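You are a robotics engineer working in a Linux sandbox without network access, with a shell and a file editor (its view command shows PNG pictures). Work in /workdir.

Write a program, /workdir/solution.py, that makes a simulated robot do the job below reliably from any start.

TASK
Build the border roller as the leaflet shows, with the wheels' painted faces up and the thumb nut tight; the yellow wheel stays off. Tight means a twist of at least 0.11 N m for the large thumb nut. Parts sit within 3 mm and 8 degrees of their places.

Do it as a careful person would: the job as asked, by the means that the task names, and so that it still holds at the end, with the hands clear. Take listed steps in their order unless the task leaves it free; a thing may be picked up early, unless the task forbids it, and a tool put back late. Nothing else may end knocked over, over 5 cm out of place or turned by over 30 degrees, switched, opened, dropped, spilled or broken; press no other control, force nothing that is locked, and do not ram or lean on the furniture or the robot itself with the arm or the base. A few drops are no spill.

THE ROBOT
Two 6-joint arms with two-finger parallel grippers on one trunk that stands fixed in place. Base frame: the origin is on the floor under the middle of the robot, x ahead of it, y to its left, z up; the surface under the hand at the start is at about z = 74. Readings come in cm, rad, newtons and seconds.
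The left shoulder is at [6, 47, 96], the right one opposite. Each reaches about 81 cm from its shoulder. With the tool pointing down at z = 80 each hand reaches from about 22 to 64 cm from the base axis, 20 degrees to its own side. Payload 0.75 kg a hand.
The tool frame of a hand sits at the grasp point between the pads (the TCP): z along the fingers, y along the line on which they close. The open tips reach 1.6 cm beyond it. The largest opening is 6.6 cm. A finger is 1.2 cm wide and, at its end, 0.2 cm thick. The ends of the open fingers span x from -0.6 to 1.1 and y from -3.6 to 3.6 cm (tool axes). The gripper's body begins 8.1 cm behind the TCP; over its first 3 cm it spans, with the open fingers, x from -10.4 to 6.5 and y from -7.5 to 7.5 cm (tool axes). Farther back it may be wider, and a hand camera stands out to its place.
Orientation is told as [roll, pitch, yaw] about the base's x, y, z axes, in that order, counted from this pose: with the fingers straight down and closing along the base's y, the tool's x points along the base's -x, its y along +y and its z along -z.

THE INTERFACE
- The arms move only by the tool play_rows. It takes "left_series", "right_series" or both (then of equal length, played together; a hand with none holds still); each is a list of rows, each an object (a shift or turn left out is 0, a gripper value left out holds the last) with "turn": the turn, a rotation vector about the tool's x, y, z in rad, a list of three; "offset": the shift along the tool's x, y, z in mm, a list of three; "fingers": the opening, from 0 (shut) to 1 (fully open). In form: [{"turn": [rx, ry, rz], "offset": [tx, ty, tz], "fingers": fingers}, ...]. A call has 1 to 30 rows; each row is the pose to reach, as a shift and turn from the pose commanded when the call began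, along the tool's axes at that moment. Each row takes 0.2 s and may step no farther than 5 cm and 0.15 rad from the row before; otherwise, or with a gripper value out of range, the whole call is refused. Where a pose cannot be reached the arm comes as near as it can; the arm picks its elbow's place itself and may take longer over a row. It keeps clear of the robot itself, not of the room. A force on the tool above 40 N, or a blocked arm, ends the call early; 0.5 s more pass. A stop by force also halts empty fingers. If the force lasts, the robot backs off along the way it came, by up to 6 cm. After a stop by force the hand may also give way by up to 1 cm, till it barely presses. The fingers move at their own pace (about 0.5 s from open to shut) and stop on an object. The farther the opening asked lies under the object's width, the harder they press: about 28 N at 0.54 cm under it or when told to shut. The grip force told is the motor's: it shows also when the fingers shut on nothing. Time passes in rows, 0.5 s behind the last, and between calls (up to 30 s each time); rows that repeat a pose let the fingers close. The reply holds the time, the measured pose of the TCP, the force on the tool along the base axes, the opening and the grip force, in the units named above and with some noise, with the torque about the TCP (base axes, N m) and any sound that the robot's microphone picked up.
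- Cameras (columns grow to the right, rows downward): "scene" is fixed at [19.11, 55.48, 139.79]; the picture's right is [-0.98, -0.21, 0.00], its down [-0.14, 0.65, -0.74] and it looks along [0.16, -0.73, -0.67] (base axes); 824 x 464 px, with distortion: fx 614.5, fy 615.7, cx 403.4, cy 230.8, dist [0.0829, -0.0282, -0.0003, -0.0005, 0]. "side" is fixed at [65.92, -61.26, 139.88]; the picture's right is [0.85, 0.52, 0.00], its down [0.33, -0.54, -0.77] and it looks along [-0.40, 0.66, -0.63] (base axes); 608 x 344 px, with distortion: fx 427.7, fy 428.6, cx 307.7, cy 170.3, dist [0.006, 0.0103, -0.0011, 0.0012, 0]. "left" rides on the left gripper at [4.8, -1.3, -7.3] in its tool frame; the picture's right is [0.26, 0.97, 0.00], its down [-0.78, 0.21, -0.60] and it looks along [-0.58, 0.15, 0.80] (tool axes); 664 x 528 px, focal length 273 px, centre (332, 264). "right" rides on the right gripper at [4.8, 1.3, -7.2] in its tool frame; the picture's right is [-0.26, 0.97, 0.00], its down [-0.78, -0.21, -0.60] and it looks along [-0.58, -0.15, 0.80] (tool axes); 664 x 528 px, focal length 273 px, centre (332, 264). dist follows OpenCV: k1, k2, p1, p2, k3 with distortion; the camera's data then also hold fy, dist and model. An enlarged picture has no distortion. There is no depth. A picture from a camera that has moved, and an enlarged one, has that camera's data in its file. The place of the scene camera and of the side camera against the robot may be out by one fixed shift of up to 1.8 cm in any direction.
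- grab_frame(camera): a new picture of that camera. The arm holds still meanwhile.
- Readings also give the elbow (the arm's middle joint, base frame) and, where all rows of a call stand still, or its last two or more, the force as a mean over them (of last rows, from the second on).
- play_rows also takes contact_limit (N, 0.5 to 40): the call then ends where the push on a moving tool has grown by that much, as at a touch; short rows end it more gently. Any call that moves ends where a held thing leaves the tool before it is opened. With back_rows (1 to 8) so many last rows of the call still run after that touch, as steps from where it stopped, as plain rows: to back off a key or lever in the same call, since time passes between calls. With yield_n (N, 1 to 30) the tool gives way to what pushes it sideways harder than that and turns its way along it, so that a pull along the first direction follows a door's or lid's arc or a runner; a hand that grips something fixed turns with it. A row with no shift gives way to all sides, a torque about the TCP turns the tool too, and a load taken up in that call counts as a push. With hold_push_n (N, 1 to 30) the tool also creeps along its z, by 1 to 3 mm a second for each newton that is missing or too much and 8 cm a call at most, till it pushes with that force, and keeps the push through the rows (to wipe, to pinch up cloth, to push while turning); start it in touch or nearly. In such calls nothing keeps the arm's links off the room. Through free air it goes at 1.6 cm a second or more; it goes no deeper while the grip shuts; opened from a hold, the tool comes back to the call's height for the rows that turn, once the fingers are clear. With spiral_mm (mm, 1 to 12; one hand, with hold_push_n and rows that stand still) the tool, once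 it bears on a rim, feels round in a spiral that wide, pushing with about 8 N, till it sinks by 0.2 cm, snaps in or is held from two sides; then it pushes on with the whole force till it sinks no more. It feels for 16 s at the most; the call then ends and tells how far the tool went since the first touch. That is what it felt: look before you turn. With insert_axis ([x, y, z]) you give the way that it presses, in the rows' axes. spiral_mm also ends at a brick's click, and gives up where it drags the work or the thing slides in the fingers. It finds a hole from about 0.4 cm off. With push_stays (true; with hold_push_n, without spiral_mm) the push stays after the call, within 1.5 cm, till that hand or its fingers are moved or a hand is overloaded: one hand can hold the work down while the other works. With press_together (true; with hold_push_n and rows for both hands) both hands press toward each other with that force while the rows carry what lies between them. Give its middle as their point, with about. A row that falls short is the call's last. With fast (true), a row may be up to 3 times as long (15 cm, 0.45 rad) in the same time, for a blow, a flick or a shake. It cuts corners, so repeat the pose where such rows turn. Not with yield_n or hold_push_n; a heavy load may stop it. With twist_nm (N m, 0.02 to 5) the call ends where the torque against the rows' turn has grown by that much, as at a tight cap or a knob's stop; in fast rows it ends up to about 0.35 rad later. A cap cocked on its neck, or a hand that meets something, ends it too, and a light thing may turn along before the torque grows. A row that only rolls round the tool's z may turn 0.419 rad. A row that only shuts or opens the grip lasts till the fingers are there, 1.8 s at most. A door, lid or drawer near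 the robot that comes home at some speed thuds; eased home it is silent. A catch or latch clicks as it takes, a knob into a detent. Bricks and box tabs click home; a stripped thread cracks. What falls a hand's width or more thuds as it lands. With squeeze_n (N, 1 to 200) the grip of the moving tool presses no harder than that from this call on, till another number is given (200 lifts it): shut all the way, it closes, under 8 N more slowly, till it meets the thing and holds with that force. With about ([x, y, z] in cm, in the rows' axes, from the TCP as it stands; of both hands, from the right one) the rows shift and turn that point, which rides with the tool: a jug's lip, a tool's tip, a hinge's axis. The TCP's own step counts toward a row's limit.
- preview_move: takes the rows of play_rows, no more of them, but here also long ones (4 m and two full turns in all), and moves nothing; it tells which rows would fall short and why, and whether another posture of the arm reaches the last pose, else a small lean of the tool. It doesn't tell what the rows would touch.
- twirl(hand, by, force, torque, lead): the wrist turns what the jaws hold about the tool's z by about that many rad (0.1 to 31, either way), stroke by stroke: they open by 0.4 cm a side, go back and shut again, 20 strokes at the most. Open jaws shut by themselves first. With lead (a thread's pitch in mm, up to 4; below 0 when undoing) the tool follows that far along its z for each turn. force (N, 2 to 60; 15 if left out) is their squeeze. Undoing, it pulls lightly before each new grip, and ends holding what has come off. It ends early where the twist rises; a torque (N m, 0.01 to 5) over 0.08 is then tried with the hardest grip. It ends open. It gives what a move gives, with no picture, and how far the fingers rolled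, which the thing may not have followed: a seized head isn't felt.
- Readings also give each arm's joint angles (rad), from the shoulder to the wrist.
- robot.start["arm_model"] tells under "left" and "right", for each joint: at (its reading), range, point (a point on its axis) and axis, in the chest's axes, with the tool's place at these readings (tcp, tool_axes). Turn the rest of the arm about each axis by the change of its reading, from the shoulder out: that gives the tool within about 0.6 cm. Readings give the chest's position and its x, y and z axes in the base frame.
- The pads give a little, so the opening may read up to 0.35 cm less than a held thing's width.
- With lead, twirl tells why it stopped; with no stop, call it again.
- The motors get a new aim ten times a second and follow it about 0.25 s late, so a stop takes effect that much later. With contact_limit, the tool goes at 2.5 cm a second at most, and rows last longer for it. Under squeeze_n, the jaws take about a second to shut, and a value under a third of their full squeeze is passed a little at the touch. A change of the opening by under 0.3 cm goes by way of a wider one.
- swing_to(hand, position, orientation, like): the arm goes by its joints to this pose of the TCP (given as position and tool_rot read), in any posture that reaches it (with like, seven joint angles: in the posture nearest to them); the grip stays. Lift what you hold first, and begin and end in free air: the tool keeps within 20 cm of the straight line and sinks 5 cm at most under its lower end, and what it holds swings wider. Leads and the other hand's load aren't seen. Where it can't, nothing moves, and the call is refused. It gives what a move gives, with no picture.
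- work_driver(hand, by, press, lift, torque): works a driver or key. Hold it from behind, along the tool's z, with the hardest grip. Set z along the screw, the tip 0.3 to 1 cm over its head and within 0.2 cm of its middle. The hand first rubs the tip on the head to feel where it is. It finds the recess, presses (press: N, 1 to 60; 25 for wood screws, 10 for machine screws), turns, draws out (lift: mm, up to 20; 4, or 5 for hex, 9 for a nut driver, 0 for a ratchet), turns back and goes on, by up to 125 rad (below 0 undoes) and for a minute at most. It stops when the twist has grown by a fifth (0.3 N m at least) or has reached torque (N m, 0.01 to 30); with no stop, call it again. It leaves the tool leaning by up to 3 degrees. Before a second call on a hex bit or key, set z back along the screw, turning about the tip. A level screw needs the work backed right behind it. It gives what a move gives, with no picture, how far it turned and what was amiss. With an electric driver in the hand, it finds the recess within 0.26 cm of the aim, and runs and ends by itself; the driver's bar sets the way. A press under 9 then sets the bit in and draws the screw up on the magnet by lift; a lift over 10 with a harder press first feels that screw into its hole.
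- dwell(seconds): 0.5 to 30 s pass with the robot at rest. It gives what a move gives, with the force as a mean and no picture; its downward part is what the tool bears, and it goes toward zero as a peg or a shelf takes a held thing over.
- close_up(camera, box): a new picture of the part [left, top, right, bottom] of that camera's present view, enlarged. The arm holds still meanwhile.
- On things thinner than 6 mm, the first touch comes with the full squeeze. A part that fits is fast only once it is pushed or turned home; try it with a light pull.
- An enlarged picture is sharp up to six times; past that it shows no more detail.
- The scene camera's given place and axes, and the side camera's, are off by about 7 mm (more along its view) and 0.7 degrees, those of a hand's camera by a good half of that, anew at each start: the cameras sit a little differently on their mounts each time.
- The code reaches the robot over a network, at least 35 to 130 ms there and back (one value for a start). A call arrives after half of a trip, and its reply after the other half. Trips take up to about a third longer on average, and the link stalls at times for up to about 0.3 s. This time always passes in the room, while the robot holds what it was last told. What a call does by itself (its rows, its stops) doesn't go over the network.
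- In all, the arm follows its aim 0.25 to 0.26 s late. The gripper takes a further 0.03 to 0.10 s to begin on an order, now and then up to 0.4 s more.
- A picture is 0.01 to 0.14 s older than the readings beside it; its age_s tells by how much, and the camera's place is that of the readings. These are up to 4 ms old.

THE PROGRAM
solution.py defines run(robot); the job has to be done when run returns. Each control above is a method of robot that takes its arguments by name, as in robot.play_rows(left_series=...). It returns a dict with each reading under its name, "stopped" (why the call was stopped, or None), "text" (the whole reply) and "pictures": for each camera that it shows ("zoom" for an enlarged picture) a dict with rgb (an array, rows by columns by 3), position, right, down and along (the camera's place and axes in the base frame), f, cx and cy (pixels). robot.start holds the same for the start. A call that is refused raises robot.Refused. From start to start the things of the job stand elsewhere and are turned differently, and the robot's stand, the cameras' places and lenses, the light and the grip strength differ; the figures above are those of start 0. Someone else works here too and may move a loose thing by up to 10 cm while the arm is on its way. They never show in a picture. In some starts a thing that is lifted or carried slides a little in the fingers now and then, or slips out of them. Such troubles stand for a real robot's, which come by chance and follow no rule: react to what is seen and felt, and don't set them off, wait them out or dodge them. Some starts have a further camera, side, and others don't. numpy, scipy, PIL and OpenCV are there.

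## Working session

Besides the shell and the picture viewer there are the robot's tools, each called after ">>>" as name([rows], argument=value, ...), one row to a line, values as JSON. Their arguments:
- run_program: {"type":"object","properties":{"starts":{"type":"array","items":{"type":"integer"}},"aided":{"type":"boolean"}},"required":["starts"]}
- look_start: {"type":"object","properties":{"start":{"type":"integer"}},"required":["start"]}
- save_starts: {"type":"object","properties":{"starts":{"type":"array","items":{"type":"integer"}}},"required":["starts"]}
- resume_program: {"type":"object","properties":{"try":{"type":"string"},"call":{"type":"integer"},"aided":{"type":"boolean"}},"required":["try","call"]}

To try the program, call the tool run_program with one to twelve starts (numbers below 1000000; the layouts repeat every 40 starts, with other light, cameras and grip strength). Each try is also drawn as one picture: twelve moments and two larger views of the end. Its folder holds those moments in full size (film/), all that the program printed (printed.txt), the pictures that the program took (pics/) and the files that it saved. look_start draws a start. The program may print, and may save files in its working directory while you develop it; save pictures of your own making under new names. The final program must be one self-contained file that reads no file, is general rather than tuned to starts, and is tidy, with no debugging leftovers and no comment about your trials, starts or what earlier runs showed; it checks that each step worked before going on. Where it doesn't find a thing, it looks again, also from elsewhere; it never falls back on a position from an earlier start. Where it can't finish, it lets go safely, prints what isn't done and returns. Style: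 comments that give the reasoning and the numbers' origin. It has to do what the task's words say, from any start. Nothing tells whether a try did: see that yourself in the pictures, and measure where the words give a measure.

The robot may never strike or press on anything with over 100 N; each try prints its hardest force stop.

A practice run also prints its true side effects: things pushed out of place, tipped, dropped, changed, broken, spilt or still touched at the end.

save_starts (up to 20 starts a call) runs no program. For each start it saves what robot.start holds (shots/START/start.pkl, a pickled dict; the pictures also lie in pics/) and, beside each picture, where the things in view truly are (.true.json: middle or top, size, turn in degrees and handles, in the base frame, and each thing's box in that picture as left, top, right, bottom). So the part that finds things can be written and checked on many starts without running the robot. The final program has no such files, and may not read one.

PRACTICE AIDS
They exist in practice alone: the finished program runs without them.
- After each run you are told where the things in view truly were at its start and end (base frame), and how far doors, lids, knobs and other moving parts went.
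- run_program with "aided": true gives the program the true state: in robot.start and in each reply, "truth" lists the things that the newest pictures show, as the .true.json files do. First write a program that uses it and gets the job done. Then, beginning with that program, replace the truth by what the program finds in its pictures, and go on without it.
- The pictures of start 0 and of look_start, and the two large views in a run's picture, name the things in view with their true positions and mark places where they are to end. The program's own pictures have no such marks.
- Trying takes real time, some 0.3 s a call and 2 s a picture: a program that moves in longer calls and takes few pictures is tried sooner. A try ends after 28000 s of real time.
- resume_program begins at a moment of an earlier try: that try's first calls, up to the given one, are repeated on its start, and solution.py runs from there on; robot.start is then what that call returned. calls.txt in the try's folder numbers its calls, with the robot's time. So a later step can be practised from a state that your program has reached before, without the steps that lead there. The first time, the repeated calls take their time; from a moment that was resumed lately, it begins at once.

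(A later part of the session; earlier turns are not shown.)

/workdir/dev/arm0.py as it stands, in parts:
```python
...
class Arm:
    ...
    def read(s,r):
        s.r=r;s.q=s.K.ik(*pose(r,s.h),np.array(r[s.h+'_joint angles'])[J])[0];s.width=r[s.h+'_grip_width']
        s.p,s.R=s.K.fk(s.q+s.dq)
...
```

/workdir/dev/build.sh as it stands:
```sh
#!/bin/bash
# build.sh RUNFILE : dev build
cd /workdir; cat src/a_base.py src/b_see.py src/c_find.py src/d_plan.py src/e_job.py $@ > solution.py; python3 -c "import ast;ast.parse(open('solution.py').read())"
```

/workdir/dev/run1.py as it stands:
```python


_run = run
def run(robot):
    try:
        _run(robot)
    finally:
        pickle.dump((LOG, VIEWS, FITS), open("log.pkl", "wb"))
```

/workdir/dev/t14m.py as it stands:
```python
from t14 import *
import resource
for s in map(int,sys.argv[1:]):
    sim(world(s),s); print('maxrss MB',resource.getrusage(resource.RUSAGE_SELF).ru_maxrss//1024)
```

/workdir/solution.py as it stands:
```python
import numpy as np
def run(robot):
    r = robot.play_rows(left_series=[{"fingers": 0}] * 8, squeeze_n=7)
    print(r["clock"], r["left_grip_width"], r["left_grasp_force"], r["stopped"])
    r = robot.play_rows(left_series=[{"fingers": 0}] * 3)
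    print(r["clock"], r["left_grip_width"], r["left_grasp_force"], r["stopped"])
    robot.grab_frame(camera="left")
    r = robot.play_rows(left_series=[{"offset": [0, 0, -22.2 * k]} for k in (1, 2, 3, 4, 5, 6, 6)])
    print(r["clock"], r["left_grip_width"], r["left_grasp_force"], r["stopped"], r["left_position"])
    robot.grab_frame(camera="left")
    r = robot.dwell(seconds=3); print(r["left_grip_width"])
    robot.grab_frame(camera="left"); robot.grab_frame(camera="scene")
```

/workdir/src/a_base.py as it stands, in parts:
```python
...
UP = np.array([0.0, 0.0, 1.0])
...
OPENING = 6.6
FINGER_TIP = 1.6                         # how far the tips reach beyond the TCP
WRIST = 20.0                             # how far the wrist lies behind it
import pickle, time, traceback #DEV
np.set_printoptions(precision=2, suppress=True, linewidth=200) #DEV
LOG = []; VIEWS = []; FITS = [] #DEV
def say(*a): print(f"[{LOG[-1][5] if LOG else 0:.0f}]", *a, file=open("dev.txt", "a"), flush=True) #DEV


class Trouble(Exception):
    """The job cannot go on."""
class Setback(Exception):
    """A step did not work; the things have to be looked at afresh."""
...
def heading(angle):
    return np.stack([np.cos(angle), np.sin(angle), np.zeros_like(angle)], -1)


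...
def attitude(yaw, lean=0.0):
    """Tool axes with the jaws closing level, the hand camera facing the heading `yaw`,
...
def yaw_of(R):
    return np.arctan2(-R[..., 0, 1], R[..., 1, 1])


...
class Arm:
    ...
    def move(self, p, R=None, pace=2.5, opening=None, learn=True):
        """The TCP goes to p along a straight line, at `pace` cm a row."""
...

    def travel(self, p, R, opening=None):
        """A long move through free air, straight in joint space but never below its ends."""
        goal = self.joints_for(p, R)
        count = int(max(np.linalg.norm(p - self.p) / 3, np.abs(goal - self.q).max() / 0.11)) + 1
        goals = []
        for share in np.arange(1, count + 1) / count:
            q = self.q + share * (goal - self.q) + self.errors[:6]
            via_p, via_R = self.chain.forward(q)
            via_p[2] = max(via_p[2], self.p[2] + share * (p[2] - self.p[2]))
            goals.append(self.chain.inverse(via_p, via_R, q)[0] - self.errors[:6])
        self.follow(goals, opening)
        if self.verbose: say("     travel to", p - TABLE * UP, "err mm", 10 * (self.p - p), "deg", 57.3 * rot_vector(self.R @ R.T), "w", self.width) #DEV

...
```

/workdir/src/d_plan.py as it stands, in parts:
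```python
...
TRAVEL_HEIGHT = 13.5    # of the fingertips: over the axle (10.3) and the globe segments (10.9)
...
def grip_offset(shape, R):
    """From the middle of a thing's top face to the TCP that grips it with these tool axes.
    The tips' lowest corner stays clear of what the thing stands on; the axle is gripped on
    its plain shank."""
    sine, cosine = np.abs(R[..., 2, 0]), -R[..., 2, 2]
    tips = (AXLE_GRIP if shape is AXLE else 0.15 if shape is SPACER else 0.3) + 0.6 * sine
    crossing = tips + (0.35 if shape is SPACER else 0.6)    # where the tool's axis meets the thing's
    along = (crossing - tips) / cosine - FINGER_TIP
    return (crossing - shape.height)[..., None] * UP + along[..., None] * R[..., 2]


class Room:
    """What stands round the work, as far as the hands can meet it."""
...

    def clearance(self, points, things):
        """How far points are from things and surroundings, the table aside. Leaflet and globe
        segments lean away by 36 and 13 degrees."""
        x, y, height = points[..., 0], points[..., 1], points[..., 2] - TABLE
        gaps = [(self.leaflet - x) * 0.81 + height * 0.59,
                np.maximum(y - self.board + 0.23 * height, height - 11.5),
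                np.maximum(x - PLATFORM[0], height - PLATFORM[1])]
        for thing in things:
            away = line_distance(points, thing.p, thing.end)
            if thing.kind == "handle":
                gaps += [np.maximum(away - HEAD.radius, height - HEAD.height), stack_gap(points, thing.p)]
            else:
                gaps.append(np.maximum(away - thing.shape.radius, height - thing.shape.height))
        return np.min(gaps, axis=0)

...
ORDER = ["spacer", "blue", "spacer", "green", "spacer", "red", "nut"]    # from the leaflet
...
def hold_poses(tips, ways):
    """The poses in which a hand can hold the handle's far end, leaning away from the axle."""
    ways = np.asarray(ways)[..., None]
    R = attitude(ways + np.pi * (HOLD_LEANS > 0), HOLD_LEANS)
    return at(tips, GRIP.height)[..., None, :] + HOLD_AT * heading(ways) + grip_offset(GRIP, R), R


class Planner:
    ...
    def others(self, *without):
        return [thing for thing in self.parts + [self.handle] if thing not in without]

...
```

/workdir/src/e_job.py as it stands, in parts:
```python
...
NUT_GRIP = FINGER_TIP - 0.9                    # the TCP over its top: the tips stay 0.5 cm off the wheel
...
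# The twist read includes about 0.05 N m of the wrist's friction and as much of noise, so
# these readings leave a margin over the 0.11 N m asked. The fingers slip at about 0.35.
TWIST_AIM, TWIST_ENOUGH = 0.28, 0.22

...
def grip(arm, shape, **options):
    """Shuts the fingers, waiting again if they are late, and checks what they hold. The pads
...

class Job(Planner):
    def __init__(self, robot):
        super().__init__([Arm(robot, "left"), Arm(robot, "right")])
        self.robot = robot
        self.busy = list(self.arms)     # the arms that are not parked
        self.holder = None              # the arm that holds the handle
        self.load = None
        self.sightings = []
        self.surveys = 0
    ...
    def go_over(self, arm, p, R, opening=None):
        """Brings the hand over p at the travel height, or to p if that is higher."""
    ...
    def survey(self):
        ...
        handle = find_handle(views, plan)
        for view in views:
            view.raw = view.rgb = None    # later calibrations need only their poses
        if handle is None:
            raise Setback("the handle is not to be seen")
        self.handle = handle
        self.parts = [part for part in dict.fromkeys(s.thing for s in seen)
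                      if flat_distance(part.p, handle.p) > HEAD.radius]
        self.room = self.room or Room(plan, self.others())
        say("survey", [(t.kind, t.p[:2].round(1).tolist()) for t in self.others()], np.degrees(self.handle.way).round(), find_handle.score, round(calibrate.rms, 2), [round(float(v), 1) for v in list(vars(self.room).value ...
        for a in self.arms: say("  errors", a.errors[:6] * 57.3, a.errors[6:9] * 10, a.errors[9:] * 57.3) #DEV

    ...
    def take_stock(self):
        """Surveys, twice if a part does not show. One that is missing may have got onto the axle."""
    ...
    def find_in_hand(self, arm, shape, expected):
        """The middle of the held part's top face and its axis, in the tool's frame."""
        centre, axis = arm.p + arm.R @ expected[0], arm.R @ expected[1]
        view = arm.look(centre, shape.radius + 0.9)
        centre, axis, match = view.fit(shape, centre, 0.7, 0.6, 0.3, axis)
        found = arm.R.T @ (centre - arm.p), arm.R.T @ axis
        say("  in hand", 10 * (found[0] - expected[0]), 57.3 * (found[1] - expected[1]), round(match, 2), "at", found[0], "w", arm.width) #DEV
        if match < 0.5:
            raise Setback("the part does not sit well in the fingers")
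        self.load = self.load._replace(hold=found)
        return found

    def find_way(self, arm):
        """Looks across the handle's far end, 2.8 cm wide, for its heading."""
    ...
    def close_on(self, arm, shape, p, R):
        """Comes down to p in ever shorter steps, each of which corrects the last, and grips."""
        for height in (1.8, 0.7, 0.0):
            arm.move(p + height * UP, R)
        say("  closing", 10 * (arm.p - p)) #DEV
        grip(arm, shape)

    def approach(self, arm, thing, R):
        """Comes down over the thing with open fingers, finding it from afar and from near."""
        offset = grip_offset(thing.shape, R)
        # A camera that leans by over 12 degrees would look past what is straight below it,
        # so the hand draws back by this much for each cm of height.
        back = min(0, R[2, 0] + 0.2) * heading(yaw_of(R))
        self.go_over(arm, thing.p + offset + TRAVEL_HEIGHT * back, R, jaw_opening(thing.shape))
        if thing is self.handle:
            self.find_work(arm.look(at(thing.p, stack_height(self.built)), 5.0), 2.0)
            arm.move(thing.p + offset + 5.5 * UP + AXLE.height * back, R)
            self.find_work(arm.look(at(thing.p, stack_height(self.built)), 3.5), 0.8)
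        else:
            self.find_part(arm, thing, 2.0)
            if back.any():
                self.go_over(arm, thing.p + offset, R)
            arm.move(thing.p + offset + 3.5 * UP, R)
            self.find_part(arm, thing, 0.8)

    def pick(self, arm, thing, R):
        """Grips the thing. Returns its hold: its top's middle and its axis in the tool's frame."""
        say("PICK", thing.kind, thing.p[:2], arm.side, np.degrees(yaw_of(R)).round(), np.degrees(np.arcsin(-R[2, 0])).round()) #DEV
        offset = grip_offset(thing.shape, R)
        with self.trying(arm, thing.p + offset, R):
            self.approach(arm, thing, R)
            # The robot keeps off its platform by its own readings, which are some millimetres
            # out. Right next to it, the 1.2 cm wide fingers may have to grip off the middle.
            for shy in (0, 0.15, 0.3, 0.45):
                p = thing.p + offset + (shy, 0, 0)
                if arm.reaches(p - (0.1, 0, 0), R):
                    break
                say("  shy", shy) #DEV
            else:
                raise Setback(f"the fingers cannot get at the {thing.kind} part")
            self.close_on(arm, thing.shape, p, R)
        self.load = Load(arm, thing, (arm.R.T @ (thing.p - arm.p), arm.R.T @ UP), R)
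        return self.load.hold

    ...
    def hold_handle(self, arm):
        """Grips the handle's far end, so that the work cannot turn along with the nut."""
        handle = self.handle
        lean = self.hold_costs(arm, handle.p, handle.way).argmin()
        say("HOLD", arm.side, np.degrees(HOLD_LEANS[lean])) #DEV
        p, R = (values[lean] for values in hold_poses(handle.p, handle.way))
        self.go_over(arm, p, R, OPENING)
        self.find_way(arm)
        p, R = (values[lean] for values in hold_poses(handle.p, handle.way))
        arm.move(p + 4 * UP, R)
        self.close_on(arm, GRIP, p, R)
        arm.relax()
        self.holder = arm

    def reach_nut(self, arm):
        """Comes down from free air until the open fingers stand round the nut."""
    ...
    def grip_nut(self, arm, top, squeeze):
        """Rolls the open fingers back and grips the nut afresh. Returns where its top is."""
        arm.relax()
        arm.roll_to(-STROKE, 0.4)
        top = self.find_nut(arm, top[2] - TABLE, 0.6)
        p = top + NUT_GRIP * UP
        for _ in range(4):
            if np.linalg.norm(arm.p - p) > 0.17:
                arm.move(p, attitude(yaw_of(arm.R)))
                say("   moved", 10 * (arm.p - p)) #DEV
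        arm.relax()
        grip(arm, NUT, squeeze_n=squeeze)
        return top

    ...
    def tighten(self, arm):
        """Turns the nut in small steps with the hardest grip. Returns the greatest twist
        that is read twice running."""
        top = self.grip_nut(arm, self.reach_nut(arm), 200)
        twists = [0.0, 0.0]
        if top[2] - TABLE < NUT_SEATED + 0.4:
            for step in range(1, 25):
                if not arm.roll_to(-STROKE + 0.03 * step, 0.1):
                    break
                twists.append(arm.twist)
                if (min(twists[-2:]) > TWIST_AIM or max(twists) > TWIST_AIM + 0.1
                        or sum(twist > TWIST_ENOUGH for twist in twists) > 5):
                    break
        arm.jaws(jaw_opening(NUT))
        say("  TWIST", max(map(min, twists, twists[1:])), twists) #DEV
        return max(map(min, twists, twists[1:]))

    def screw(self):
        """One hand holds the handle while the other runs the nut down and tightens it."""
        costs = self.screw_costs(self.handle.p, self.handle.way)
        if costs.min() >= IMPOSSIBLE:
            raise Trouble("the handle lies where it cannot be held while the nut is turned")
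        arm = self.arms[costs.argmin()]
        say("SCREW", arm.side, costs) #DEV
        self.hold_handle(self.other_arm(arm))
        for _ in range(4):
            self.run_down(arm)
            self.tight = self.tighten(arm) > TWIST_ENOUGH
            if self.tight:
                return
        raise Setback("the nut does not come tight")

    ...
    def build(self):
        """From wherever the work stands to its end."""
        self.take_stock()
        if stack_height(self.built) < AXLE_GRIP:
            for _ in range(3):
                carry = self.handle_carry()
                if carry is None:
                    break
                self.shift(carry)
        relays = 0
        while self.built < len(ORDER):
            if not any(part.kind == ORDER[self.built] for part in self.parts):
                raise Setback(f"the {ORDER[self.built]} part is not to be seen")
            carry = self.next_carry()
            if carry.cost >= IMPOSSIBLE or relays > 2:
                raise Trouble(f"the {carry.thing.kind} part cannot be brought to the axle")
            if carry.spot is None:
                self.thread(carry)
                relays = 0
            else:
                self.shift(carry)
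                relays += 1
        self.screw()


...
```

```bash
cd /workdir; python3 - <<'E'
import re
def sub(f,a,b):
    s=open(f).read();assert s.count(a)==1,(f,a,s.count(a));open(f,'w').write(s.replace(a,b))
A,D,J='src/a_base.py','src/d_plan.py','src/e_job.py'
sub(A,'''WRIST = 20.0                             # how far the wrist lies behind it
''','''WRIST = 20.0                             # how far the wrist lies behind it
PAD_MIDDLE = 0.3                         # the hand cameras show the tips to span tool x = -0.2 to 0.85
''')
sub(A,'''    def travel(self, p, R, opening=None):''','''    def settle(self, p, R):
        """Friction scatters the end of a move by up to 0.5 cm. Repeats it, ever less fussily."""
        for tolerance in np.linspace(0.14, 0.35, 8):
            if np.linalg.norm(self.p - p) < tolerance:
                break
            self.move(p, R)

    def travel(self, p, R, opening=None):''')
sub(D,'''    The tips' lowest corner stays clear of what the thing stands on; the axle is gripped on
    its plain shank."""''','''    The tips' lowest corner stays clear of what the thing stands on; the axle is gripped on
    its plain shank. A round thing would be squeezed out at a pad's edge."""''')
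sub(D,'''# where the tool's axis meets the thing's''','''# where the pads' middle line meets the thing's axis''')
sub(D,'''* UP + along[..., None] * R[..., 2]
''','''* UP + along[..., None] * R[..., 2] - PAD_MIDDLE * R[..., 0]
''')
sub(J,'''        for height in (1.8, 0.7, 0.0):
            arm.move(p + height * UP, R)
''','''        for height in (1.8, 0.7):
            arm.move(p + height * UP, R)
        arm.settle(p, R)
''')
sub(J,'''        p = top + NUT_GRIP * UP
        for _ in range(4):
            if np.linalg.norm(arm.p - p) > 0.17:
                arm.move(p, attitude(yaw_of(arm.R)))
                say("   moved", 10 * (arm.p - p)) #DEV
''','''        arm.settle(top + NUT_GRIP * UP, attitude(yaw_of(arm.R)))
        say("   moved", 10 * (arm.p - top - NUT_GRIP * UP)) #DEV
''')
sub(J,'''        centre, axis, match = view.fit(shape, centre, 0.7, 0.6, 0.3, axis)
''','''        # Edges behind the part can lead a wide search astray, so a narrow one competes with it.
        fits = [view.fit(shape, centre, 0.7 * share, 0.6 * share, 0.3 * share, axis) for share in (0.15, 0.45, 1)]
        centre, axis, match = max(fits, key=lambda fit: fit[2])
''')
sub(J,'''            # out. Right next to it, the 1.2 cm wide fingers may have to grip off the middle.
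            for shy in (0, 0.15, 0.3, 0.45):''','''            # out. Right next to it, the 1.2 cm wide fingers may have to grip off the middle.
            for shy in (0, 0.15, 0.3):''')
sub(J,'''        offset = grip_offset(thing.shape, R)
        # A camera that leans by over 12 degrees would look past what is straight below it,
        # so the hand draws back by this much for each cm of height.
        back = min(0, R[2, 0] + 0.2) * heading(yaw_of(R))
        self.go_over''','''        offset, back = grip_offset(thing.shape, R), draw_back(R)
        self.go_over''')
sub(J,'''class Job(Planner):''','''def draw_back(R):
    """A camera that leans by over 12 degrees would look past what is straight below it, so
    for a look the hand draws back by this much for each cm of its height."""
    return min(0, R[2, 0] + 0.2) * heading(yaw_of(R))


class Job(Planner):''')
sub(J,'''        self.go_over(arm, p, R, OPENING)
        self.find_way(arm)
        p, R = (values[lean] for values in hold_poses(handle.p, handle.way))
''','''        self.go_over(arm, p + TRAVEL_HEIGHT * draw_back(R), R, OPENING)
        self.find_way(arm)
        p, R = (values[lean] for values in hold_poses(handle.p, handle.way))
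        self.go_over(arm, p, R)
''')
sub(J,'''        """Turns the nut in small steps with the hardest grip. Returns the greatest twist
        that is read twice running."""
        top = self.grip_nut(arm, self.reach_nut(arm), 200)
        twists = [0.0, 0.0]
''','''        """Turns the nut in small steps with the hardest grip. Returns whether it is tight."""
        top = self.grip_nut(arm, self.reach_nut(arm), 200)
        twists = [0.0, 0.0]
''')
sub(J,'''                if (min(twists[-2:]) > TWIST_AIM or max(twists) > TWIST_AIM + 0.1
                        or sum(twist > TWIST_ENOUGH for twist in twists) > 5):''','''                if (twists[-1] > TWIST_MOST or min(twists[-2:]) > TWIST_AIM
                        or sum(twist > TWIST_ENOUGH for twist in twists) > 5):''')
sub(J,'''        return max(map(min, twists, twists[1:]))
''','''        return twists[-1] > TWIST_MOST or max(map(min, twists, twists[1:])) > TWIST_ENOUGH
''')
sub(J,'''self.tight = self.tighten(arm) > TWIST_ENOUGH''','''self.tight = self.tighten(arm)''')
sub(J,'''# these readings leave a margin over the 0.11 N m asked. The fingers slip at about 0.35.
TWIST_AIM, TWIST_ENOUGH = 0.28, 0.22''','''# TWIST_ENOUGH, read twice running, leaves a margin over the 0.11 N m asked. The turning goes
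# on to TWIST_AIM unless the fingers slip on the knurl, and never past TWIST_MOST.
TWIST_ENOUGH, TWIST_AIM, TWIST_MOST = 0.22, 0.28, 0.38''')
sub(J,'''            if not any(part.kind == ORDER[self.built] for part in self.parts):
                raise Setback(f"the {ORDER[self.built]} part is not to be seen")
''','''            if not any(part.kind == ORDER[self.built] for part in self.parts):
                self.take_stock()
            if not any(part.kind == ORDER[self.built] for part in self.parts):
                raise Trouble(f"the {ORDER[self.built]} part is not to be seen")
''')
E
cd dev; python3 t14m.py 27 36 1 37
```

```text
27 n=8 h=[34.  4.] 89 MOVE(1115>50) l-45/0 to [24.  4.] 44 stay(36) sp:l10(3) bl:r0(1) sp:r-0(1) gr:r0(1) sp:l20(8) re:l15(15) nu:r20(20) 8s
maxrss MB 211
36 n=8 h=[36.  5.] -126 MOVE(1137>69) l-90/0 to [26.  2.] -81 stay(56) sp:r0(1) bl:l15(6) sp:r15(15) gr:r0(1) sp:l20(19) re:l0(2) nu:r30(31) 18s
maxrss MB 211
1 n=8 h=[37. -1.] -168 MOVE(2189>40) r15/10 to [26.  2.] -78 stay(23) sp:l0(0) bl:l-10(6) sp:l0(0) gr:r0(2) sp:l15(6) re:l0(0) nu:r20(14) 5s
maxrss MB 211
37 n=8 h=[53. 15.] -145 MOVE(132>71) l-60/10 to [40. 12.] -70 stay(53) sp:l0(0) bl:l0(0) sp:l0(0) gr:l-20(16) sp:l20(9) re:l10(2) nu:l15(6) 8s
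maxrss MB 211
```

```bash
cd /workdir; python3 - <<'E'
def sub(f,a,b):
    s=open(f).read();assert s.count(a)==1,(f,a,s.count(a));open(f,'w').write(s.replace(a,b))
A,D,J='src/a_base.py','src/d_plan.py','src/e_job.py'
sub(D,'''    def clearance(self, points, things):''','''    def widen(self, things):
        """Where a thing has since been pushed or has rolled, there is room."""
        for thing in things:
            self.leaflet = max(self.leaflet, thing.p[0] + thing.shape.radius + 1)
            self.board = min(self.board, thing.p[1] - thing.shape.radius - 1)

    def clearance(self, points, things):''')
sub(J,'''        self.room = self.room or Room(plan, self.others())
''','''        self.room = self.room or Room(plan, self.others())
        self.room.widen(self.others())
''')
E
dev/build.sh dev/run1.py
```

```text
(no output)
```

>>> run_program(starts=[1,30,6,7,8,10,12,13,14,15,16,17])

```text
start 1: the program ran to its end; ended at 564 s after 386 calls; force stops 0; side effects: none; picture: runs/024_start1/film.png
truly, at the start (base frame, cm): roller handle middle [29.1, -2.5, 79.1], turned -168.0 degrees; black spacer middle [36.4, 22.5, 74.4], turned -176.0 degrees; blue wave wheel middle [26.6, 11.6, 74.8], turned -114.0 degrees; black spacer middle [41.6, 22.5, 74.4], turned -121.0 degrees; green tree wheel middle [43.0, -19.4, 74.8], turned 126.0 degrees; black spacer middle [45.1, 0.9, 74.4], turned 92.0 degrees; red hill wheel middle [43.3, 12.2, 74.8], turned -27.0 degrees; large thumb nut middle [19.6, -10.5, 74.7], turned -16.0 degrees; red globe segment middle [30.6, -30.3, 79.9], turned -90.0 degrees; green globe segment middle [38.8, -30.3, 79.9], turned -90.0 degrees; blue globe segment middle [22.4, -30.3, 79.9], turned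 -90.0 degrees; purple globe segment middle [47.0, -30.3, 79.9], turned -90.0 degrees; yellow road wheel middle [45.7, -7.0, 74.8], turned -129.0 degrees; drying board middle [34.7, -30.0, 74.9], turned -90.0 degrees; globe pillar middle [38.2, -40.5, 84.0], turned 180.0 degrees; south cap middle [24.7, -43.0, 79.3], turned -90.0 degrees
truly, at the end (base frame, cm): roller handle middle [28.1, -6.4, 79.1], turned -82.0 degrees; black spacer middle [27.0, 1.5, 78.6], turned 173.0 degrees; blue wave wheel middle [27.0, 1.5, 77.4], turned 109.0 degrees; black spacer middle [27.0, 1.5, 76.2], turned -94.0 degrees; green tree wheel middle [27.0, 1.5, 79.8], turned 34.0 degrees; black spacer middle [27.0, 1.5, 81.0], turned 75.0 degrees; red hill wheel middle [27.0, 1.5, 82.2], turned -45.0 degrees; large thumb nut middle [26.9, 1.5, 83.8], turned 154.0 degrees; red globe segment middle [30.6, -30.3, 79.9], turned -90.0 degrees; blue globe segment middle [22.4, -30.3, 79.9], turned -90.0 degrees; green globe segment middle [38.8, -30.3, 79.9], turned -90.0 degrees; globe pillar middle [38.2, -40.5, 84.0], turned 180.0 degrees; drying board middle [34.7, -30.0, 74.9], turned -90.0 degrees; south cap middle [24.7, -43.0, 79.3], turned -90.0 degrees; purple globe segment middle [47.0, -30.3, 79.9], turned -90.0 degrees; model hut middle [38.8, 47.8, 75.3], turned 180.0 degrees
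The roller is built and its nut is tight.

start 30: the program ran to its end; ended at 623 s after 429 calls; force stops 0; side effects: none; picture: runs/024_start30/film.png
truly, at the start (base frame, cm): roller handle middle [40.9, 5.8, 79.1], turned 167.0 degrees; black spacer middle [42.3, -1.5, 74.4], turned 142.0 degrees; blue wave wheel middle [47.2, 16.8, 74.8], turned -43.0 degrees; black spacer middle [34.5, -1.7, 74.4], turned -2.0 degrees; green tree wheel middle [34.8, -15.1, 74.8], turned -129.0 degrees; black spacer middle [23.7, -23.1, 74.4], turned 83.0 degrees; red hill wheel middle [25.3, 13.4, 74.8], turned -68.0 degrees; large thumb nut middle [26.7, 3.7, 74.7], turned -33.0 degrees; red globe segment middle [35.6, -30.3, 79.9], turned -90.0 degrees; yellow road wheel middle [50.7, -7.0, 74.8], turned -129.0 degrees; blue globe segment middle [27.4, -30.3, 79.9], turned -90.0 degrees; green globe segment middle [43.8, -30.3, 79.9], turned -90.0 degrees; drying board middle [39.7, -30.0, 74.9], turned -90.0 degrees; purple globe segment middle [52.0, -30.3, 79.9], turned -90.0 degrees; globe pillar middle [43.2, -40.5, 84.0], turned -180.0 degrees; south cap middle [29.7, -43.0, 79.3], turned -90.0 degrees
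truly, at the end (base frame, cm): roller handle middle [26.7, -8.6, 79.1], turned -75.0 degrees; black spacer middle [24.6, -0.9, 76.2], turned -100.0 degrees; blue wave wheel middle [24.6, -0.9, 77.4], turned 179.0 degrees; black spacer middle [24.6, -0.9, 78.6], turned 74.0 degrees; green tree wheel middle [24.6, -0.9, 79.8], turned -115.0 degrees; black spacer middle [24.6, -0.9, 81.0], turned 24.0 degrees; red hill wheel middle [24.6, -0.9, 82.2], turned -86.0 degrees; large thumb nut middle [24.6, -0.9, 83.8], turned -82.0 degrees; blue globe segment middle [27.4, -30.3, 79.9], turned -90.0 degrees; red globe segment middle [35.6, -30.3, 79.9], turned -90.0 degrees; green globe segment middle [43.8, -30.3, 79.9], turned -90.0 degrees; south cap middle [29.7, -43.0, 79.3], turned -90.0 degrees; drying board middle [39.7, -30.0, 74.9], turned -90.0 degrees; globe pillar middle [43.2, -40.5, 84.0], turned -180.0 degrees; purple globe segment middle [52.0, -30.3, 79.9], turned -90.0 degrees; model hut middle [43.8, 47.8, 75.3], turned 180.0 degrees
Looking again: the nut part is not where it was.
The roller is built and its nut is tight.

start 6: the program ran to its end; ended at 580 s after 404 calls; force stops 0; side effects: none; picture: runs/024_start6/film.png
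truly, at the start (base frame, cm): roller handle middle [31.2, 10.0, 79.1], turned 79.0 degrees; black spacer middle [30.3, -3.7, 74.4], turned -138.0 degrees; blue wave wheel middle [48.1, -2.6, 74.8], turned 62.0 degrees; black spacer middle [35.0, -8.7, 74.4], turned 63.0 degrees; green tree wheel middle [45.0, -18.3, 74.8], turned -161.0 degrees; black spacer middle [37.8, -13.4, 74.4], turned 154.0 degrees; red hill wheel middle [42.5, 9.5, 74.8], turned 72.0 degrees; large thumb nut middle [32.8, -19.7, 74.7], turned -86.0 degrees; red globe segment middle [40.6, -35.3, 79.9], turned -90.0 degrees; blue globe segment middle [32.4, -35.3, 79.9], turned -90.0 degrees; green globe segment middle [48.8, -35.3, 79.9], turned -90.0 degrees; yellow road wheel middle [55.7, -12.0, 74.8], turned -129.0 degrees; drying board middle [44.7, -35.0, 74.9], turned -90.0 degrees; purple globe segment middle [57.0, -35.3, 79.9], turned -90.0 degrees; globe pillar middle [48.2, -45.5, 84.0], turned 180.0 degrees; south cap middle [34.7, -48.0, 79.3], turned -90.0 degrees
truly, at the end (base frame, cm): roller handle middle [31.7, 10.7, 79.1], turned 79.0 degrees; black spacer middle [30.3, 2.8, 81.0], turned 84.0 degrees; blue wave wheel middle [30.4, 2.8, 77.4], turned 0.0 degrees; black spacer middle [30.3, 2.8, 78.6], turned 107.0 degrees; green tree wheel middle [30.3, 2.8, 79.8], turned 152.0 degrees; black spacer middle [30.3, 2.8, 76.2], turned 95.0 degrees; red hill wheel middle [30.3, 2.8, 82.2], turned 72.0 degrees; large thumb nut middle [30.3, 2.8, 83.8], turned -146.0 degrees; blue globe segment middle [32.4, -35.3, 79.9], turned -90.0 degrees; red globe segment middle [40.6, -35.3, 79.9], turned -90.0 degrees; green globe segment middle [48.8, -35.3, 79.9], turned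 -90.0 degrees; south cap middle [34.7, -48.0, 79.3], turned -90.0 degrees; drying board middle [44.7, -35.0, 74.9], turned -90.0 degrees; globe pillar middle [48.2, -45.5, 84.0], turned 180.0 degrees; model hut middle [48.8, 42.8, 75.3], turned 180.0 degrees; purple globe segment middle [57.0, -35.3, 79.9], turned -90.0 degrees
Looking again: the spacer part is not where it was.
The roller is built and its nut is tight.

start 7: the program ran to its end; ended at 555 s after 399 calls; force stops 0; side effects: none; picture: runs/024_start7/film.png
truly, at the start (base frame, cm): roller handle middle [37.8, -13.1, 79.1], turned 151.0 degrees; black spacer middle [51.4, -2.0, 74.4], turned 35.0 degrees; blue wave wheel middle [34.9, -1.1, 74.8], turned -89.0 degrees; black spacer middle [41.7, 13.8, 74.4], turned -44.0 degrees; green tree wheel middle [50.2, -26.6, 74.8], turned 3.0 degrees; black spacer middle [30.4, -30.0, 74.4], turned -148.0 degrees; red hill wheel middle [53.0, 10.1, 74.8], turned 129.0 degrees; large thumb nut middle [37.1, -27.4, 74.7], turned -162.0 degrees; yellow road wheel middle [55.7, -17.0, 74.8], turned -129.0 degrees; blue globe segment middle [32.4, -40.3, 79.9], turned -90.0 degrees; red globe segment middle [40.6, -40.3, 79.9], turned -90.0 degrees; model hut middle [48.8, 37.8, 75.3], turned 180.0 degrees; green globe segment middle [48.8, -40.3, 79.9], turned -90.0 degrees
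truly, at the end (base frame, cm): roller handle middle [29.5, -5.7, 79.1], turned -91.0 degrees; black spacer middle [29.6, 2.2, 81.0], turned -27.0 degrees; blue wave wheel middle [29.7, 2.2, 77.4], turned 90.0 degrees; black spacer middle [29.6, 2.2, 76.2], turned 9.0 degrees; green tree wheel middle [29.6, 2.2, 79.8], turned -13.0 degrees; black spacer middle [29.6, 2.2, 78.6], turned 51.0 degrees; red hill wheel middle [29.6, 2.2, 82.2], turned 136.0 degrees; large thumb nut middle [29.6, 2.2, 83.8], turned -173.0 degrees; blue globe segment middle [32.4, -40.3, 79.9], turned -90.0 degrees; red globe segment middle [40.6, -40.3, 79.9], turned -90.0 degrees; green globe segment middle [48.8, -40.3, 79.9], turned -90.0 degrees; drying board middle [44.7, -40.0, 74.9], turned -90.0 degrees; south cap middle [34.7, -53.0, 79.3], turned -90.0 degrees; model hut middle [48.8, 37.8, 75.3], turned 180.0 degrees; long sand layer middle [44.0, 47.4, 74.5], turned -90.0 degrees; globe pillar middle [48.2, -50.5, 84.0], turned 180.0 degrees
The roller is built and its nut is tight.

start 8: the program ran to its end; ended at 530 s after 387 calls; force stops 0; side effects: none; picture: runs/024_start8/film.png
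truly, at the start (base frame, cm): roller handle middle [24.6, -13.2, 79.1], turned -97.0 degrees; black spacer middle [42.2, 11.4, 74.4], turned -137.0 degrees; blue wave wheel middle [52.0, 13.2, 74.8], turned -97.0 degrees; black spacer middle [33.2, -1.6, 74.4], turned 91.0 degrees; green tree wheel middle [38.7, -11.2, 74.8], turned -134.0 degrees; black spacer middle [50.2, -19.4, 74.4], turned -152.0 degrees; red hill wheel middle [32.2, 11.6, 74.8], turned 17.0 degrees; large thumb nut middle [38.7, 2.1, 74.7], turned -104.0 degrees; green globe segment middle [43.8, -30.3, 79.9], turned -90.0 degrees; red globe segment middle [35.6, -30.3, 79.9], turned -90.0 degrees; purple globe segment middle [52.0, -30.3, 79.9], turned -90.0 degrees; blue globe segment middle [27.4, -30.3, 79.9], turned -90.0 degrees; drying board middle [39.7, -30.0, 74.9], turned -90.0 degrees; globe pillar middle [43.2, -40.5, 84.0], turned -180.0 degrees; yellow road wheel middle [50.7, -7.0, 74.8], turned -129.0 degrees; south cap middle [29.7, -43.0, 79.3], turned -90.0 degrees
truly, at the end (base frame, cm): roller handle middle [27.5, -4.6, 79.1], turned -72.0 degrees; black spacer middle [25.1, 3.0, 76.2], turned -126.0 degrees; blue wave wheel middle [25.1, 3.0, 77.4], turned 138.0 degrees; black spacer middle [25.1, 3.0, 81.0], turned 108.0 degrees; green tree wheel middle [25.1, 3.0, 79.8], turned -167.0 degrees; black spacer middle [25.1, 2.9, 78.6], turned 126.0 degrees; red hill wheel middle [25.0, 3.0, 82.2], turned -89.0 degrees; large thumb nut middle [25.0, 3.0, 83.8], turned -86.0 degrees; blue globe segment middle [27.4, -30.3, 79.9], turned -90.0 degrees; red globe segment middle [35.6, -30.3, 79.9], turned -90.0 degrees; green globe segment middle [43.8, -30.3,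 79.9], turned -90.0 degrees; south cap middle [29.7, -43.0, 79.3], turned -90.0 degrees; drying board middle [39.7, -30.0, 74.9], turned -90.0 degrees; globe pillar middle [43.2, -40.5, 84.0], turned -180.0 degrees; purple globe segment middle [52.0, -30.3, 79.9], turned -90.0 degrees; model hut middle [43.8, 47.8, 75.3], turned 180.0 degrees
The roller is built and its nut is tight.

start 10: the program ran to its end; ended at 600 s after 420 calls; force stops 0; side effects: none; picture: runs/024_start10/film.png
truly, at the start (base frame, cm): roller handle middle [39.9, -12.7, 79.1], turned -160.0 degrees; black spacer middle [29.3, 5.9, 74.4], turned -145.0 degrees; blue wave wheel middle [49.2, 3.7, 74.8], turned -12.0 degrees; black spacer middle [44.7, -20.8, 74.4], turned -180.0 degrees; green tree wheel middle [49.4, -27.3, 74.8], turned -85.0 degrees; black spacer middle [54.4, -7.8, 74.4], turned 14.0 degrees; red hill wheel middle [38.9, 9.2, 74.8], turned -48.0 degrees; large thumb nut middle [39.1, -28.5, 74.7], turned 9.0 degrees; blue globe segment middle [32.4, -40.3, 79.9], turned -90.0 degrees; red globe segment middle [40.6, -40.3, 79.9], turned -90.0 degrees; green globe segment middle [48.8, -40.3, 79.9], turned -90.0 degrees; yellow road wheel middle [55.7, -17.0, 74.8], turned -129.0 degrees; drying board middle [44.7, -40.0, 74.9], turned -90.0 degrees; leaflet middle [72.1, -7.3, 87.3], turned -86.0 degrees
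truly, at the end (base frame, cm): roller handle middle [31.3, -9.9, 79.1], turned -87.0 degrees; black spacer middle [30.8, -2.0, 78.6], turned -68.0 degrees; blue wave wheel middle [30.8, -1.9, 77.4], turned 48.0 degrees; black spacer middle [30.8, -2.0, 76.2], turned -178.0 degrees; green tree wheel middle [30.8, -2.0, 79.8], turned -70.0 degrees; black spacer middle [30.9, -2.0, 81.0], turned -15.0 degrees; red hill wheel middle [30.8, -2.0, 82.2], turned 6.0 degrees; large thumb nut middle [30.8, -2.0, 83.8], turned -16.0 degrees; blue globe segment middle [32.4, -40.3, 79.9], turned -90.0 degrees; red globe segment middle [40.6, -40.3, 79.9], turned -90.0 degrees; green globe segment middle [48.8, -40.3, 79.9], turned -90.0 degrees; drying board middle [44.7, -40.0, 74.9], turned -90.0 degrees; south cap middle [34.7, -53.0, 79.3], turned -90.0 degrees; model hut middle [48.8, 37.8, 75.3], turned 180.0 degrees; long sand layer middle [44.0, 47.4, 74.5], turned -90.0 degrees; lighthouse tower middle [50.8, 43.4, 76.2], turned -175.0 degrees
Looking again: the right arm was stopped: stopped in row 7 (right hand): the held thing left the tool; the commanded pose is now the measured one.
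The roller is built and its nut is tight.

start 12: the program ran to its end; ended at 591 s after 424 calls; force stops 0; side effects: none; picture: runs/024_start12/film.png
truly, at the start (base frame, cm): roller handle middle [33.9, 1.8, 79.1], turned -143.0 degrees; black spacer middle [32.4, 26.1, 74.4], turned 15.0 degrees; blue wave wheel middle [52.8, 12.2, 74.8], turned -49.0 degrees; black spacer middle [29.4, 16.1, 74.4], turned -93.0 degrees; green tree wheel middle [37.6, -13.3, 74.8], turned 172.0 degrees; black spacer middle [26.6, -16.2, 74.4], turned -8.0 degrees; red hill wheel middle [49.8, 21.4, 74.8], turned 164.0 degrees; large thumb nut middle [40.4, 24.8, 74.7], turned 89.0 degrees; red globe segment middle [35.6, -25.3, 79.9], turned -90.0 degrees; blue globe segment middle [27.4, -25.3, 79.9], turned -90.0 degrees; green globe segment middle [43.8, -25.3, 79.9], turned -90.0 degrees; drying board middle [39.7, -25.0, 74.9], turned -90.0 degrees; purple globe segment middle [52.0, -25.3, 79.9], turned -90.0 degrees; yellow road wheel middle [50.7, -2.0, 74.8], turned -129.0 degrees; globe pillar middle [43.2, -35.5, 84.0], turned 180.0 degrees; south cap middle [29.7, -38.0, 79.3], turned -90.0 degrees
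truly, at the end (base frame, cm): roller handle middle [33.4, -4.1, 79.1], turned -49.0 degrees; black spacer middle [28.2, 2.0, 76.2], turned 45.0 degrees; blue wave wheel middle [28.2, 1.9, 77.4], turned -124.0 degrees; black spacer middle [28.2, 2.0, 78.6], turned -73.0 degrees; green tree wheel middle [28.2, 1.9, 79.8], turned 14.0 degrees; black spacer middle [28.2, 2.0, 81.0], turned -114.0 degrees; red hill wheel middle [28.2, 1.9, 82.2], turned 148.0 degrees; large thumb nut middle [28.2, 1.9, 83.8], turned 65.0 degrees; blue globe segment middle [27.4, -25.3, 79.9], turned -90.0 degrees; red globe segment middle [35.6, -25.3, 79.9], turned -90.0 degrees; south cap middle [29.7, -38.0, 79.3], turned -90.0 degrees; green globe segment middle [43.8, -25.3, 79.9], turned -90.0 degrees; globe pillar middle [43.2, -35.5, 84.0], turned 180.0 degrees; drying board middle [39.7, -25.0, 74.9], turned -90.0 degrees; purple globe segment middle [52.0, -25.3, 79.9], turned -90.0 degrees; weighted globe foot middle [39.7, -50.0, 75.7], turned -90.0 degrees
Looking again: the green part is not where it was.
The roller is built and its nut is tight.

start 13: the program ran to its end; ended at 696 s after 461 calls; force stops 0; side effects: none; picture: runs/024_start13/film.png
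truly, at the start (base frame, cm): roller handle middle [34.0, 2.8, 79.1], turned -10.0 degrees; black spacer middle [45.6, 12.8, 74.4], turned 86.0 degrees; blue wave wheel middle [55.6, 20.0, 74.8], turned 88.0 degrees; black spacer middle [33.7, 15.3, 74.4], turned -63.0 degrees; green tree wheel middle [28.5, -9.5, 74.8], turned -134.0 degrees; black spacer middle [34.8, -20.9, 74.4], turned 2.0 degrees; red hill wheel middle [48.8, 2.5, 74.8], turned 107.0 degrees; large thumb nut middle [29.3, 21.2, 74.7], turned -20.0 degrees; red globe segment middle [35.6, -30.3, 79.9], turned -90.0 degrees; blue globe segment middle [27.4, -30.3, 79.9], turned -90.0 degrees; green globe segment middle [43.8, -30.3, 79.9], turned -90.0 degrees; drying board middle [39.7, -30.0, 74.9], turned -90.0 degrees; yellow road wheel middle [50.7, -7.0, 74.8], turned -129.0 degrees; purple globe segment middle [52.0, -30.3, 79.9], turned -90.0 degrees; globe pillar middle [43.2, -40.5, 84.0], turned 180.0 degrees; model hut middle [43.8, 47.8, 75.3], turned 180.0 degrees
truly, at the end (base frame, cm): roller handle middle [32.5, -2.2, 79.1], turned -34.0 degrees; black spacer middle [25.9, 2.2, 78.6], turned 69.0 degrees; blue wave wheel middle [25.9, 2.2, 77.4], turned -3.0 degrees; black spacer middle [25.9, 2.3, 76.2], turned -16.0 degrees; green tree wheel middle [25.9, 2.2, 79.8], turned -60.0 degrees; red hill wheel middle [25.9, 2.2, 82.2], turned 91.0 degrees; large thumb nut middle [25.9, 2.2, 83.8], turned -111.0 degrees; blue globe segment middle [27.4, -30.3, 79.9], turned -90.0 degrees; red globe segment middle [35.6, -30.3, 79.9], turned -90.0 degrees; green globe segment middle [43.8, -30.3, 79.9], turned -90.0 degrees; south cap middle [29.7, -43.0, 79.3], turned -90.0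 degrees; drying board middle [39.7, -30.0, 74.9], turned -90.0 degrees; globe pillar middle [43.2, -40.5, 84.0], turned 180.0 degrees; purple globe segment middle [52.0, -30.3, 79.9], turned -90.0 degrees; model hut middle [43.8, 47.8, 75.3], turned 180.0 degrees; weighted globe foot middle [39.7, -55.0, 75.7], turned -90.0 degrees
Looking again: the left arm was stopped: stopped in row 8 (left hand): the held thing left the tool; the commanded pose is now the measured one.
Looking again: the nut part is not where it was.
The roller is built and its nut is tight.

start 14: the program ran to its end; ended at 538 s after 382 calls; force stops 0; side effects: none; picture: runs/024_start14/film.png
truly, at the start (base frame, cm): roller handle middle [46.4, -3.5, 79.1], turned -168.0 degrees; black spacer middle [36.0, 9.0, 74.4], turned 43.0 degrees; blue wave wheel middle [59.1, 12.7, 74.8], turned 153.0 degrees; black spacer middle [48.8, 5.4, 74.4], turned 37.0 degrees; green tree wheel middle [34.4, -15.9, 74.8], turned 23.0 degrees; black spacer middle [45.0, -18.2, 74.4], turned -53.0 degrees; red hill wheel middle [32.0, 16.9, 74.8], turned 124.0 degrees; large thumb nut middle [43.9, 7.0, 74.7], turned 112.0 degrees; blue globe segment middle [32.4, -35.3, 79.9], turned -90.0 degrees; red globe segment middle [40.6, -35.3, 79.9], turned -90.0 degrees; green globe segment middle [48.8, -35.3, 79.9], turned -90.0 degrees; yellow road wheel middle [55.7, -12.0, 74.8], turned -129.0 degrees; drying board middle [44.7, -35.0, 74.9], turned -90.0 degrees; purple globe segment middle [57.0, -35.3, 79.9], turned -90.0 degrees; globe pillar middle [48.2, -45.5, 84.0], turned -180.0 degrees
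truly, at the end (base frame, cm): roller handle middle [27.9, -8.0, 79.1], turned -100.0 degrees; black spacer middle [29.3, -0.1, 78.6], turned -7.0 degrees; blue wave wheel middle [29.3, -0.1, 77.4], turned 177.0 degrees; black spacer middle [29.3, -0.1, 81.0], turned 77.0 degrees; green tree wheel middle [29.3, -0.1, 79.8], turned 6.0 degrees; black spacer middle [29.3, -0.1, 76.2], turned -88.0 degrees; red hill wheel middle [29.3, -0.1, 82.2], turned 166.0 degrees; large thumb nut middle [29.3, -0.1, 83.8], turned -148.0 degrees; blue globe segment middle [32.4, -35.3, 79.9], turned -90.0 degrees; red globe segment middle [40.6, -35.3, 79.9], turned -90.0 degrees; green globe segment middle [48.8, -35.3, 79.9], turned -90.0 degrees; south cap middle [34.7, -48.0, 79.3], turned -90.0 degrees; drying board middle [44.7, -35.0, 74.9], turned -90.0 degrees; globe pillar middle [48.2, -45.5, 84.0], turned -180.0 degrees; model hut middle [48.8, 42.8, 75.3], turned 180.0 degrees; purple globe segment middle [57.0, -35.3, 79.9], turned -90.0 degrees
The roller is built and its nut is tight.

start 15: the program ran to its end; ended at 530 s after 397 calls; force stops 0; side effects: none; picture: runs/024_start15/film.png
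truly, at the start (base frame, cm): roller handle middle [38.0, -1.0, 79.1], turned -75.0 degrees; black spacer middle [48.4, 5.3, 74.4], turned -31.0 degrees; blue wave wheel middle [59.9, 19.5, 74.8], turned -89.0 degrees; black spacer middle [45.9, 10.6, 74.4], turned -44.0 degrees; green tree wheel middle [49.1, -5.5, 74.8], turned -135.0 degrees; black spacer middle [52.1, 17.5, 74.4], turned -1.0 degrees; red hill wheel middle [56.8, 8.6, 74.8], turned 174.0 degrees; large thumb nut middle [35.0, -16.3, 74.7], turned -129.0 degrees; blue globe segment middle [37.4, -30.3, 79.9], turned -90.0 degrees; red globe segment middle [45.6, -30.3, 79.9], turned -90.0 degrees; green globe segment middle [53.8, -30.3, 79.9], turned -90.0 degrees; drying board middle [49.7, -30.0, 74.9], turned -90.0 degrees; yellow road wheel middle [60.7, -7.0, 74.8], turned -129.0 degrees; south cap middle [39.7, -43.0, 79.3], turned -90.0 degrees; purple globe segment middle [62.0, -30.3, 79.9], turned -90.0 degrees; globe pillar middle [53.2, -40.5, 84.0], turned 180.0 degrees
truly, at the end (base frame, cm): roller handle middle [39.6, -5.9, 79.1], turned -46.0 degrees; black spacer middle [34.0, -0.2, 81.0], turned 29.0 degrees; blue wave wheel middle [34.0, -0.2, 77.4], turned -45.0 degrees; black spacer middle [34.0, -0.2, 76.2], turned 30.0 degrees; green tree wheel middle [34.0, -0.2, 79.8], turned 163.0 degrees; black spacer middle [34.0, -0.2, 78.6], turned 57.0 degrees; red hill wheel middle [34.0, -0.2, 82.2], turned -143.0 degrees; large thumb nut middle [34.0, -0.2, 83.8], turned -159.0 degrees; blue globe segment middle [37.4, -30.3, 79.9], turned -90.0 degrees; red globe segment middle [45.6, -30.3, 79.9], turned -90.0 degrees; south cap middle [39.7, -43.0, 79.3], turned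 -90.0 degrees; green globe segment middle [53.8, -30.3, 79.9], turned -90.0 degrees; drying board middle [49.7, -30.0, 74.9], turned -90.0 degrees; globe pillar middle [53.2, -40.5, 84.0], turned 180.0 degrees; purple globe segment middle [62.0, -30.3, 79.9], turned -90.0 degrees
The roller is built and its nut is tight.

start 16: the program ran to its end; ended at 536 s after 394 calls; force stops 0; side effects: none; picture: runs/024_start16/film.png
truly, at the start (base frame, cm): roller handle middle [41.7, -5.8, 79.1], turned -152.0 degrees; black spacer middle [30.7, -21.8, 74.4], turned 19.0 degrees; blue wave wheel middle [56.7, 10.4, 74.8], turned 162.0 degrees; black spacer middle [32.2, 6.5, 74.4], turned 170.0 degrees; green tree wheel middle [45.4, -19.6, 74.8], turned -17.0 degrees; black spacer middle [33.9, -17.2, 74.4], turned -156.0 degrees; red hill wheel middle [40.3, 8.3, 74.8], turned 98.0 degrees; large thumb nut middle [33.2, -27.0, 74.7], turned -144.0 degrees; blue globe segment middle [32.4, -35.3, 79.9], turned -90.0 degrees; red globe segment middle [40.6, -35.3, 79.9], turned -90.0 degrees; yellow road wheel middle [55.7, -12.0, 74.8], turned -129.0 degrees; green globe segment middle [48.8, -35.3, 79.9], turned -90.0 degrees; drying board middle [44.7, -35.0, 74.9], turned -90.0 degrees; purple globe segment middle [57.0, -35.3, 79.9], turned -90.0 degrees; globe pillar middle [48.2, -45.5, 84.0], turned 180.0 degrees; south cap middle [34.7, -48.0, 79.3], turned -90.0 degrees
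truly, at the end (base frame, cm): roller handle middle [29.7, -7.8, 79.1], turned -92.0 degrees; black spacer middle [30.0, 0.2, 76.2], turned -58.0 degrees; blue wave wheel middle [30.0, 0.2, 77.4], turned -168.0 degrees; black spacer middle [30.0, 0.2, 81.0], turned -100.0 degrees; green tree wheel middle [30.0, 0.2, 79.8], turned -48.0 degrees; black spacer middle [30.0, 0.2, 78.6], turned -157.0 degrees; red hill wheel middle [30.0, 0.2, 82.2], turned 82.0 degrees; large thumb nut middle [30.0, 0.2, 83.8], turned 93.0 degrees; blue globe segment middle [32.4, -35.3, 79.9], turned -90.0 degrees; red globe segment middle [40.6, -35.3, 79.9], turned -90.0 degrees; green globe segment middle [48.8, -35.3, 79.9], turned -90.0 degrees; south cap middle [34.7, -48.0, 79.3], turned -90.0 degrees; drying board middle [44.7, -35.0, 74.9], turned -90.0 degrees; globe pillar middle [48.2, -45.5, 84.0], turned 180.0 degrees; model hut middle [48.8, 42.8, 75.3], turned 180.0 degrees; purple globe segment middle [57.0, -35.3, 79.9], turned -90.0 degrees
The roller is built and its nut is tight.

start 17: the program ran to its end; ended at 552 s after 378 calls; force stops 0; side effects: none; picture: runs/024_start17/film.png
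truly, at the start (base frame, cm): roller handle middle [31.4, 5.0, 79.1], turned -159.0 degrees; black spacer middle [37.1, 13.6, 74.4], turned -69.0 degrees; blue wave wheel middle [36.7, 25.0, 74.8], turned -43.0 degrees; black spacer middle [22.9, 19.0, 74.4], turned 68.0 degrees; green tree wheel middle [48.0, -9.6, 74.8], turned -11.0 degrees; black spacer middle [28.2, 19.0, 74.4], turned 1.0 degrees; red hill wheel middle [49.8, 30.9, 74.8], turned 51.0 degrees; large thumb nut middle [30.3, -10.5, 74.7], turned -89.0 degrees; yellow road wheel middle [45.7, 3.0, 74.8], turned -129.0 degrees; green globe segment middle [38.8, -20.3, 79.9], turned -90.0 degrees; red globe segment middle [30.6, -20.3, 79.9], turned -90.0 degrees; purple globe segment middle [47.0, -20.3, 79.9], turned -90.0 degrees; blue globe segment middle [22.4, -20.3, 79.9], turned -90.0 degrees; drying board middle [34.7, -20.0, 74.9], turned -90.0 degrees; leaflet middle [66.6, 4.5, 87.3], turned -94.0 degrees; globe pillar middle [38.2, -30.5, 84.0], turned 180.0 degrees
truly, at the end (base frame, cm): roller handle middle [30.3, -0.7, 79.1], turned -40.0 degrees; black spacer middle [24.1, 4.3, 76.2], turned -24.0 degrees; blue wave wheel middle [24.1, 4.3, 77.4], turned -179.0 degrees; black spacer middle [24.1, 4.4, 81.0], turned 8.0 degrees; green tree wheel middle [24.1, 4.4, 79.8], turned -120.0 degrees; black spacer middle [24.1, 4.4, 78.6], turned -74.0 degrees; red hill wheel middle [24.1, 4.3, 82.2], turned 156.0 degrees; large thumb nut middle [24.1, 4.3, 83.8], turned -179.0 degrees; red globe segment middle [30.6, -20.3, 79.9], turned -90.0 degrees; blue globe segment middle [22.4, -20.3, 79.9], turned -90.0 degrees; south cap middle [24.7, -33.0, 79.3], turned -90.0 degrees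; globe pillar middle [38.2, -30.5, 84.0], turned 180.0 degrees; green globe segment middle [38.8, -20.3, 79.9], turned -90.0 degrees; drying board middle [34.7, -20.0, 74.9], turned -90.0 degrees; purple globe segment middle [47.0, -20.3, 79.9], turned -90.0 degrees; weighted globe foot middle [34.7, -45.0, 75.7], turned -90.0 degrees
The roller is built and its nut is tight.
```

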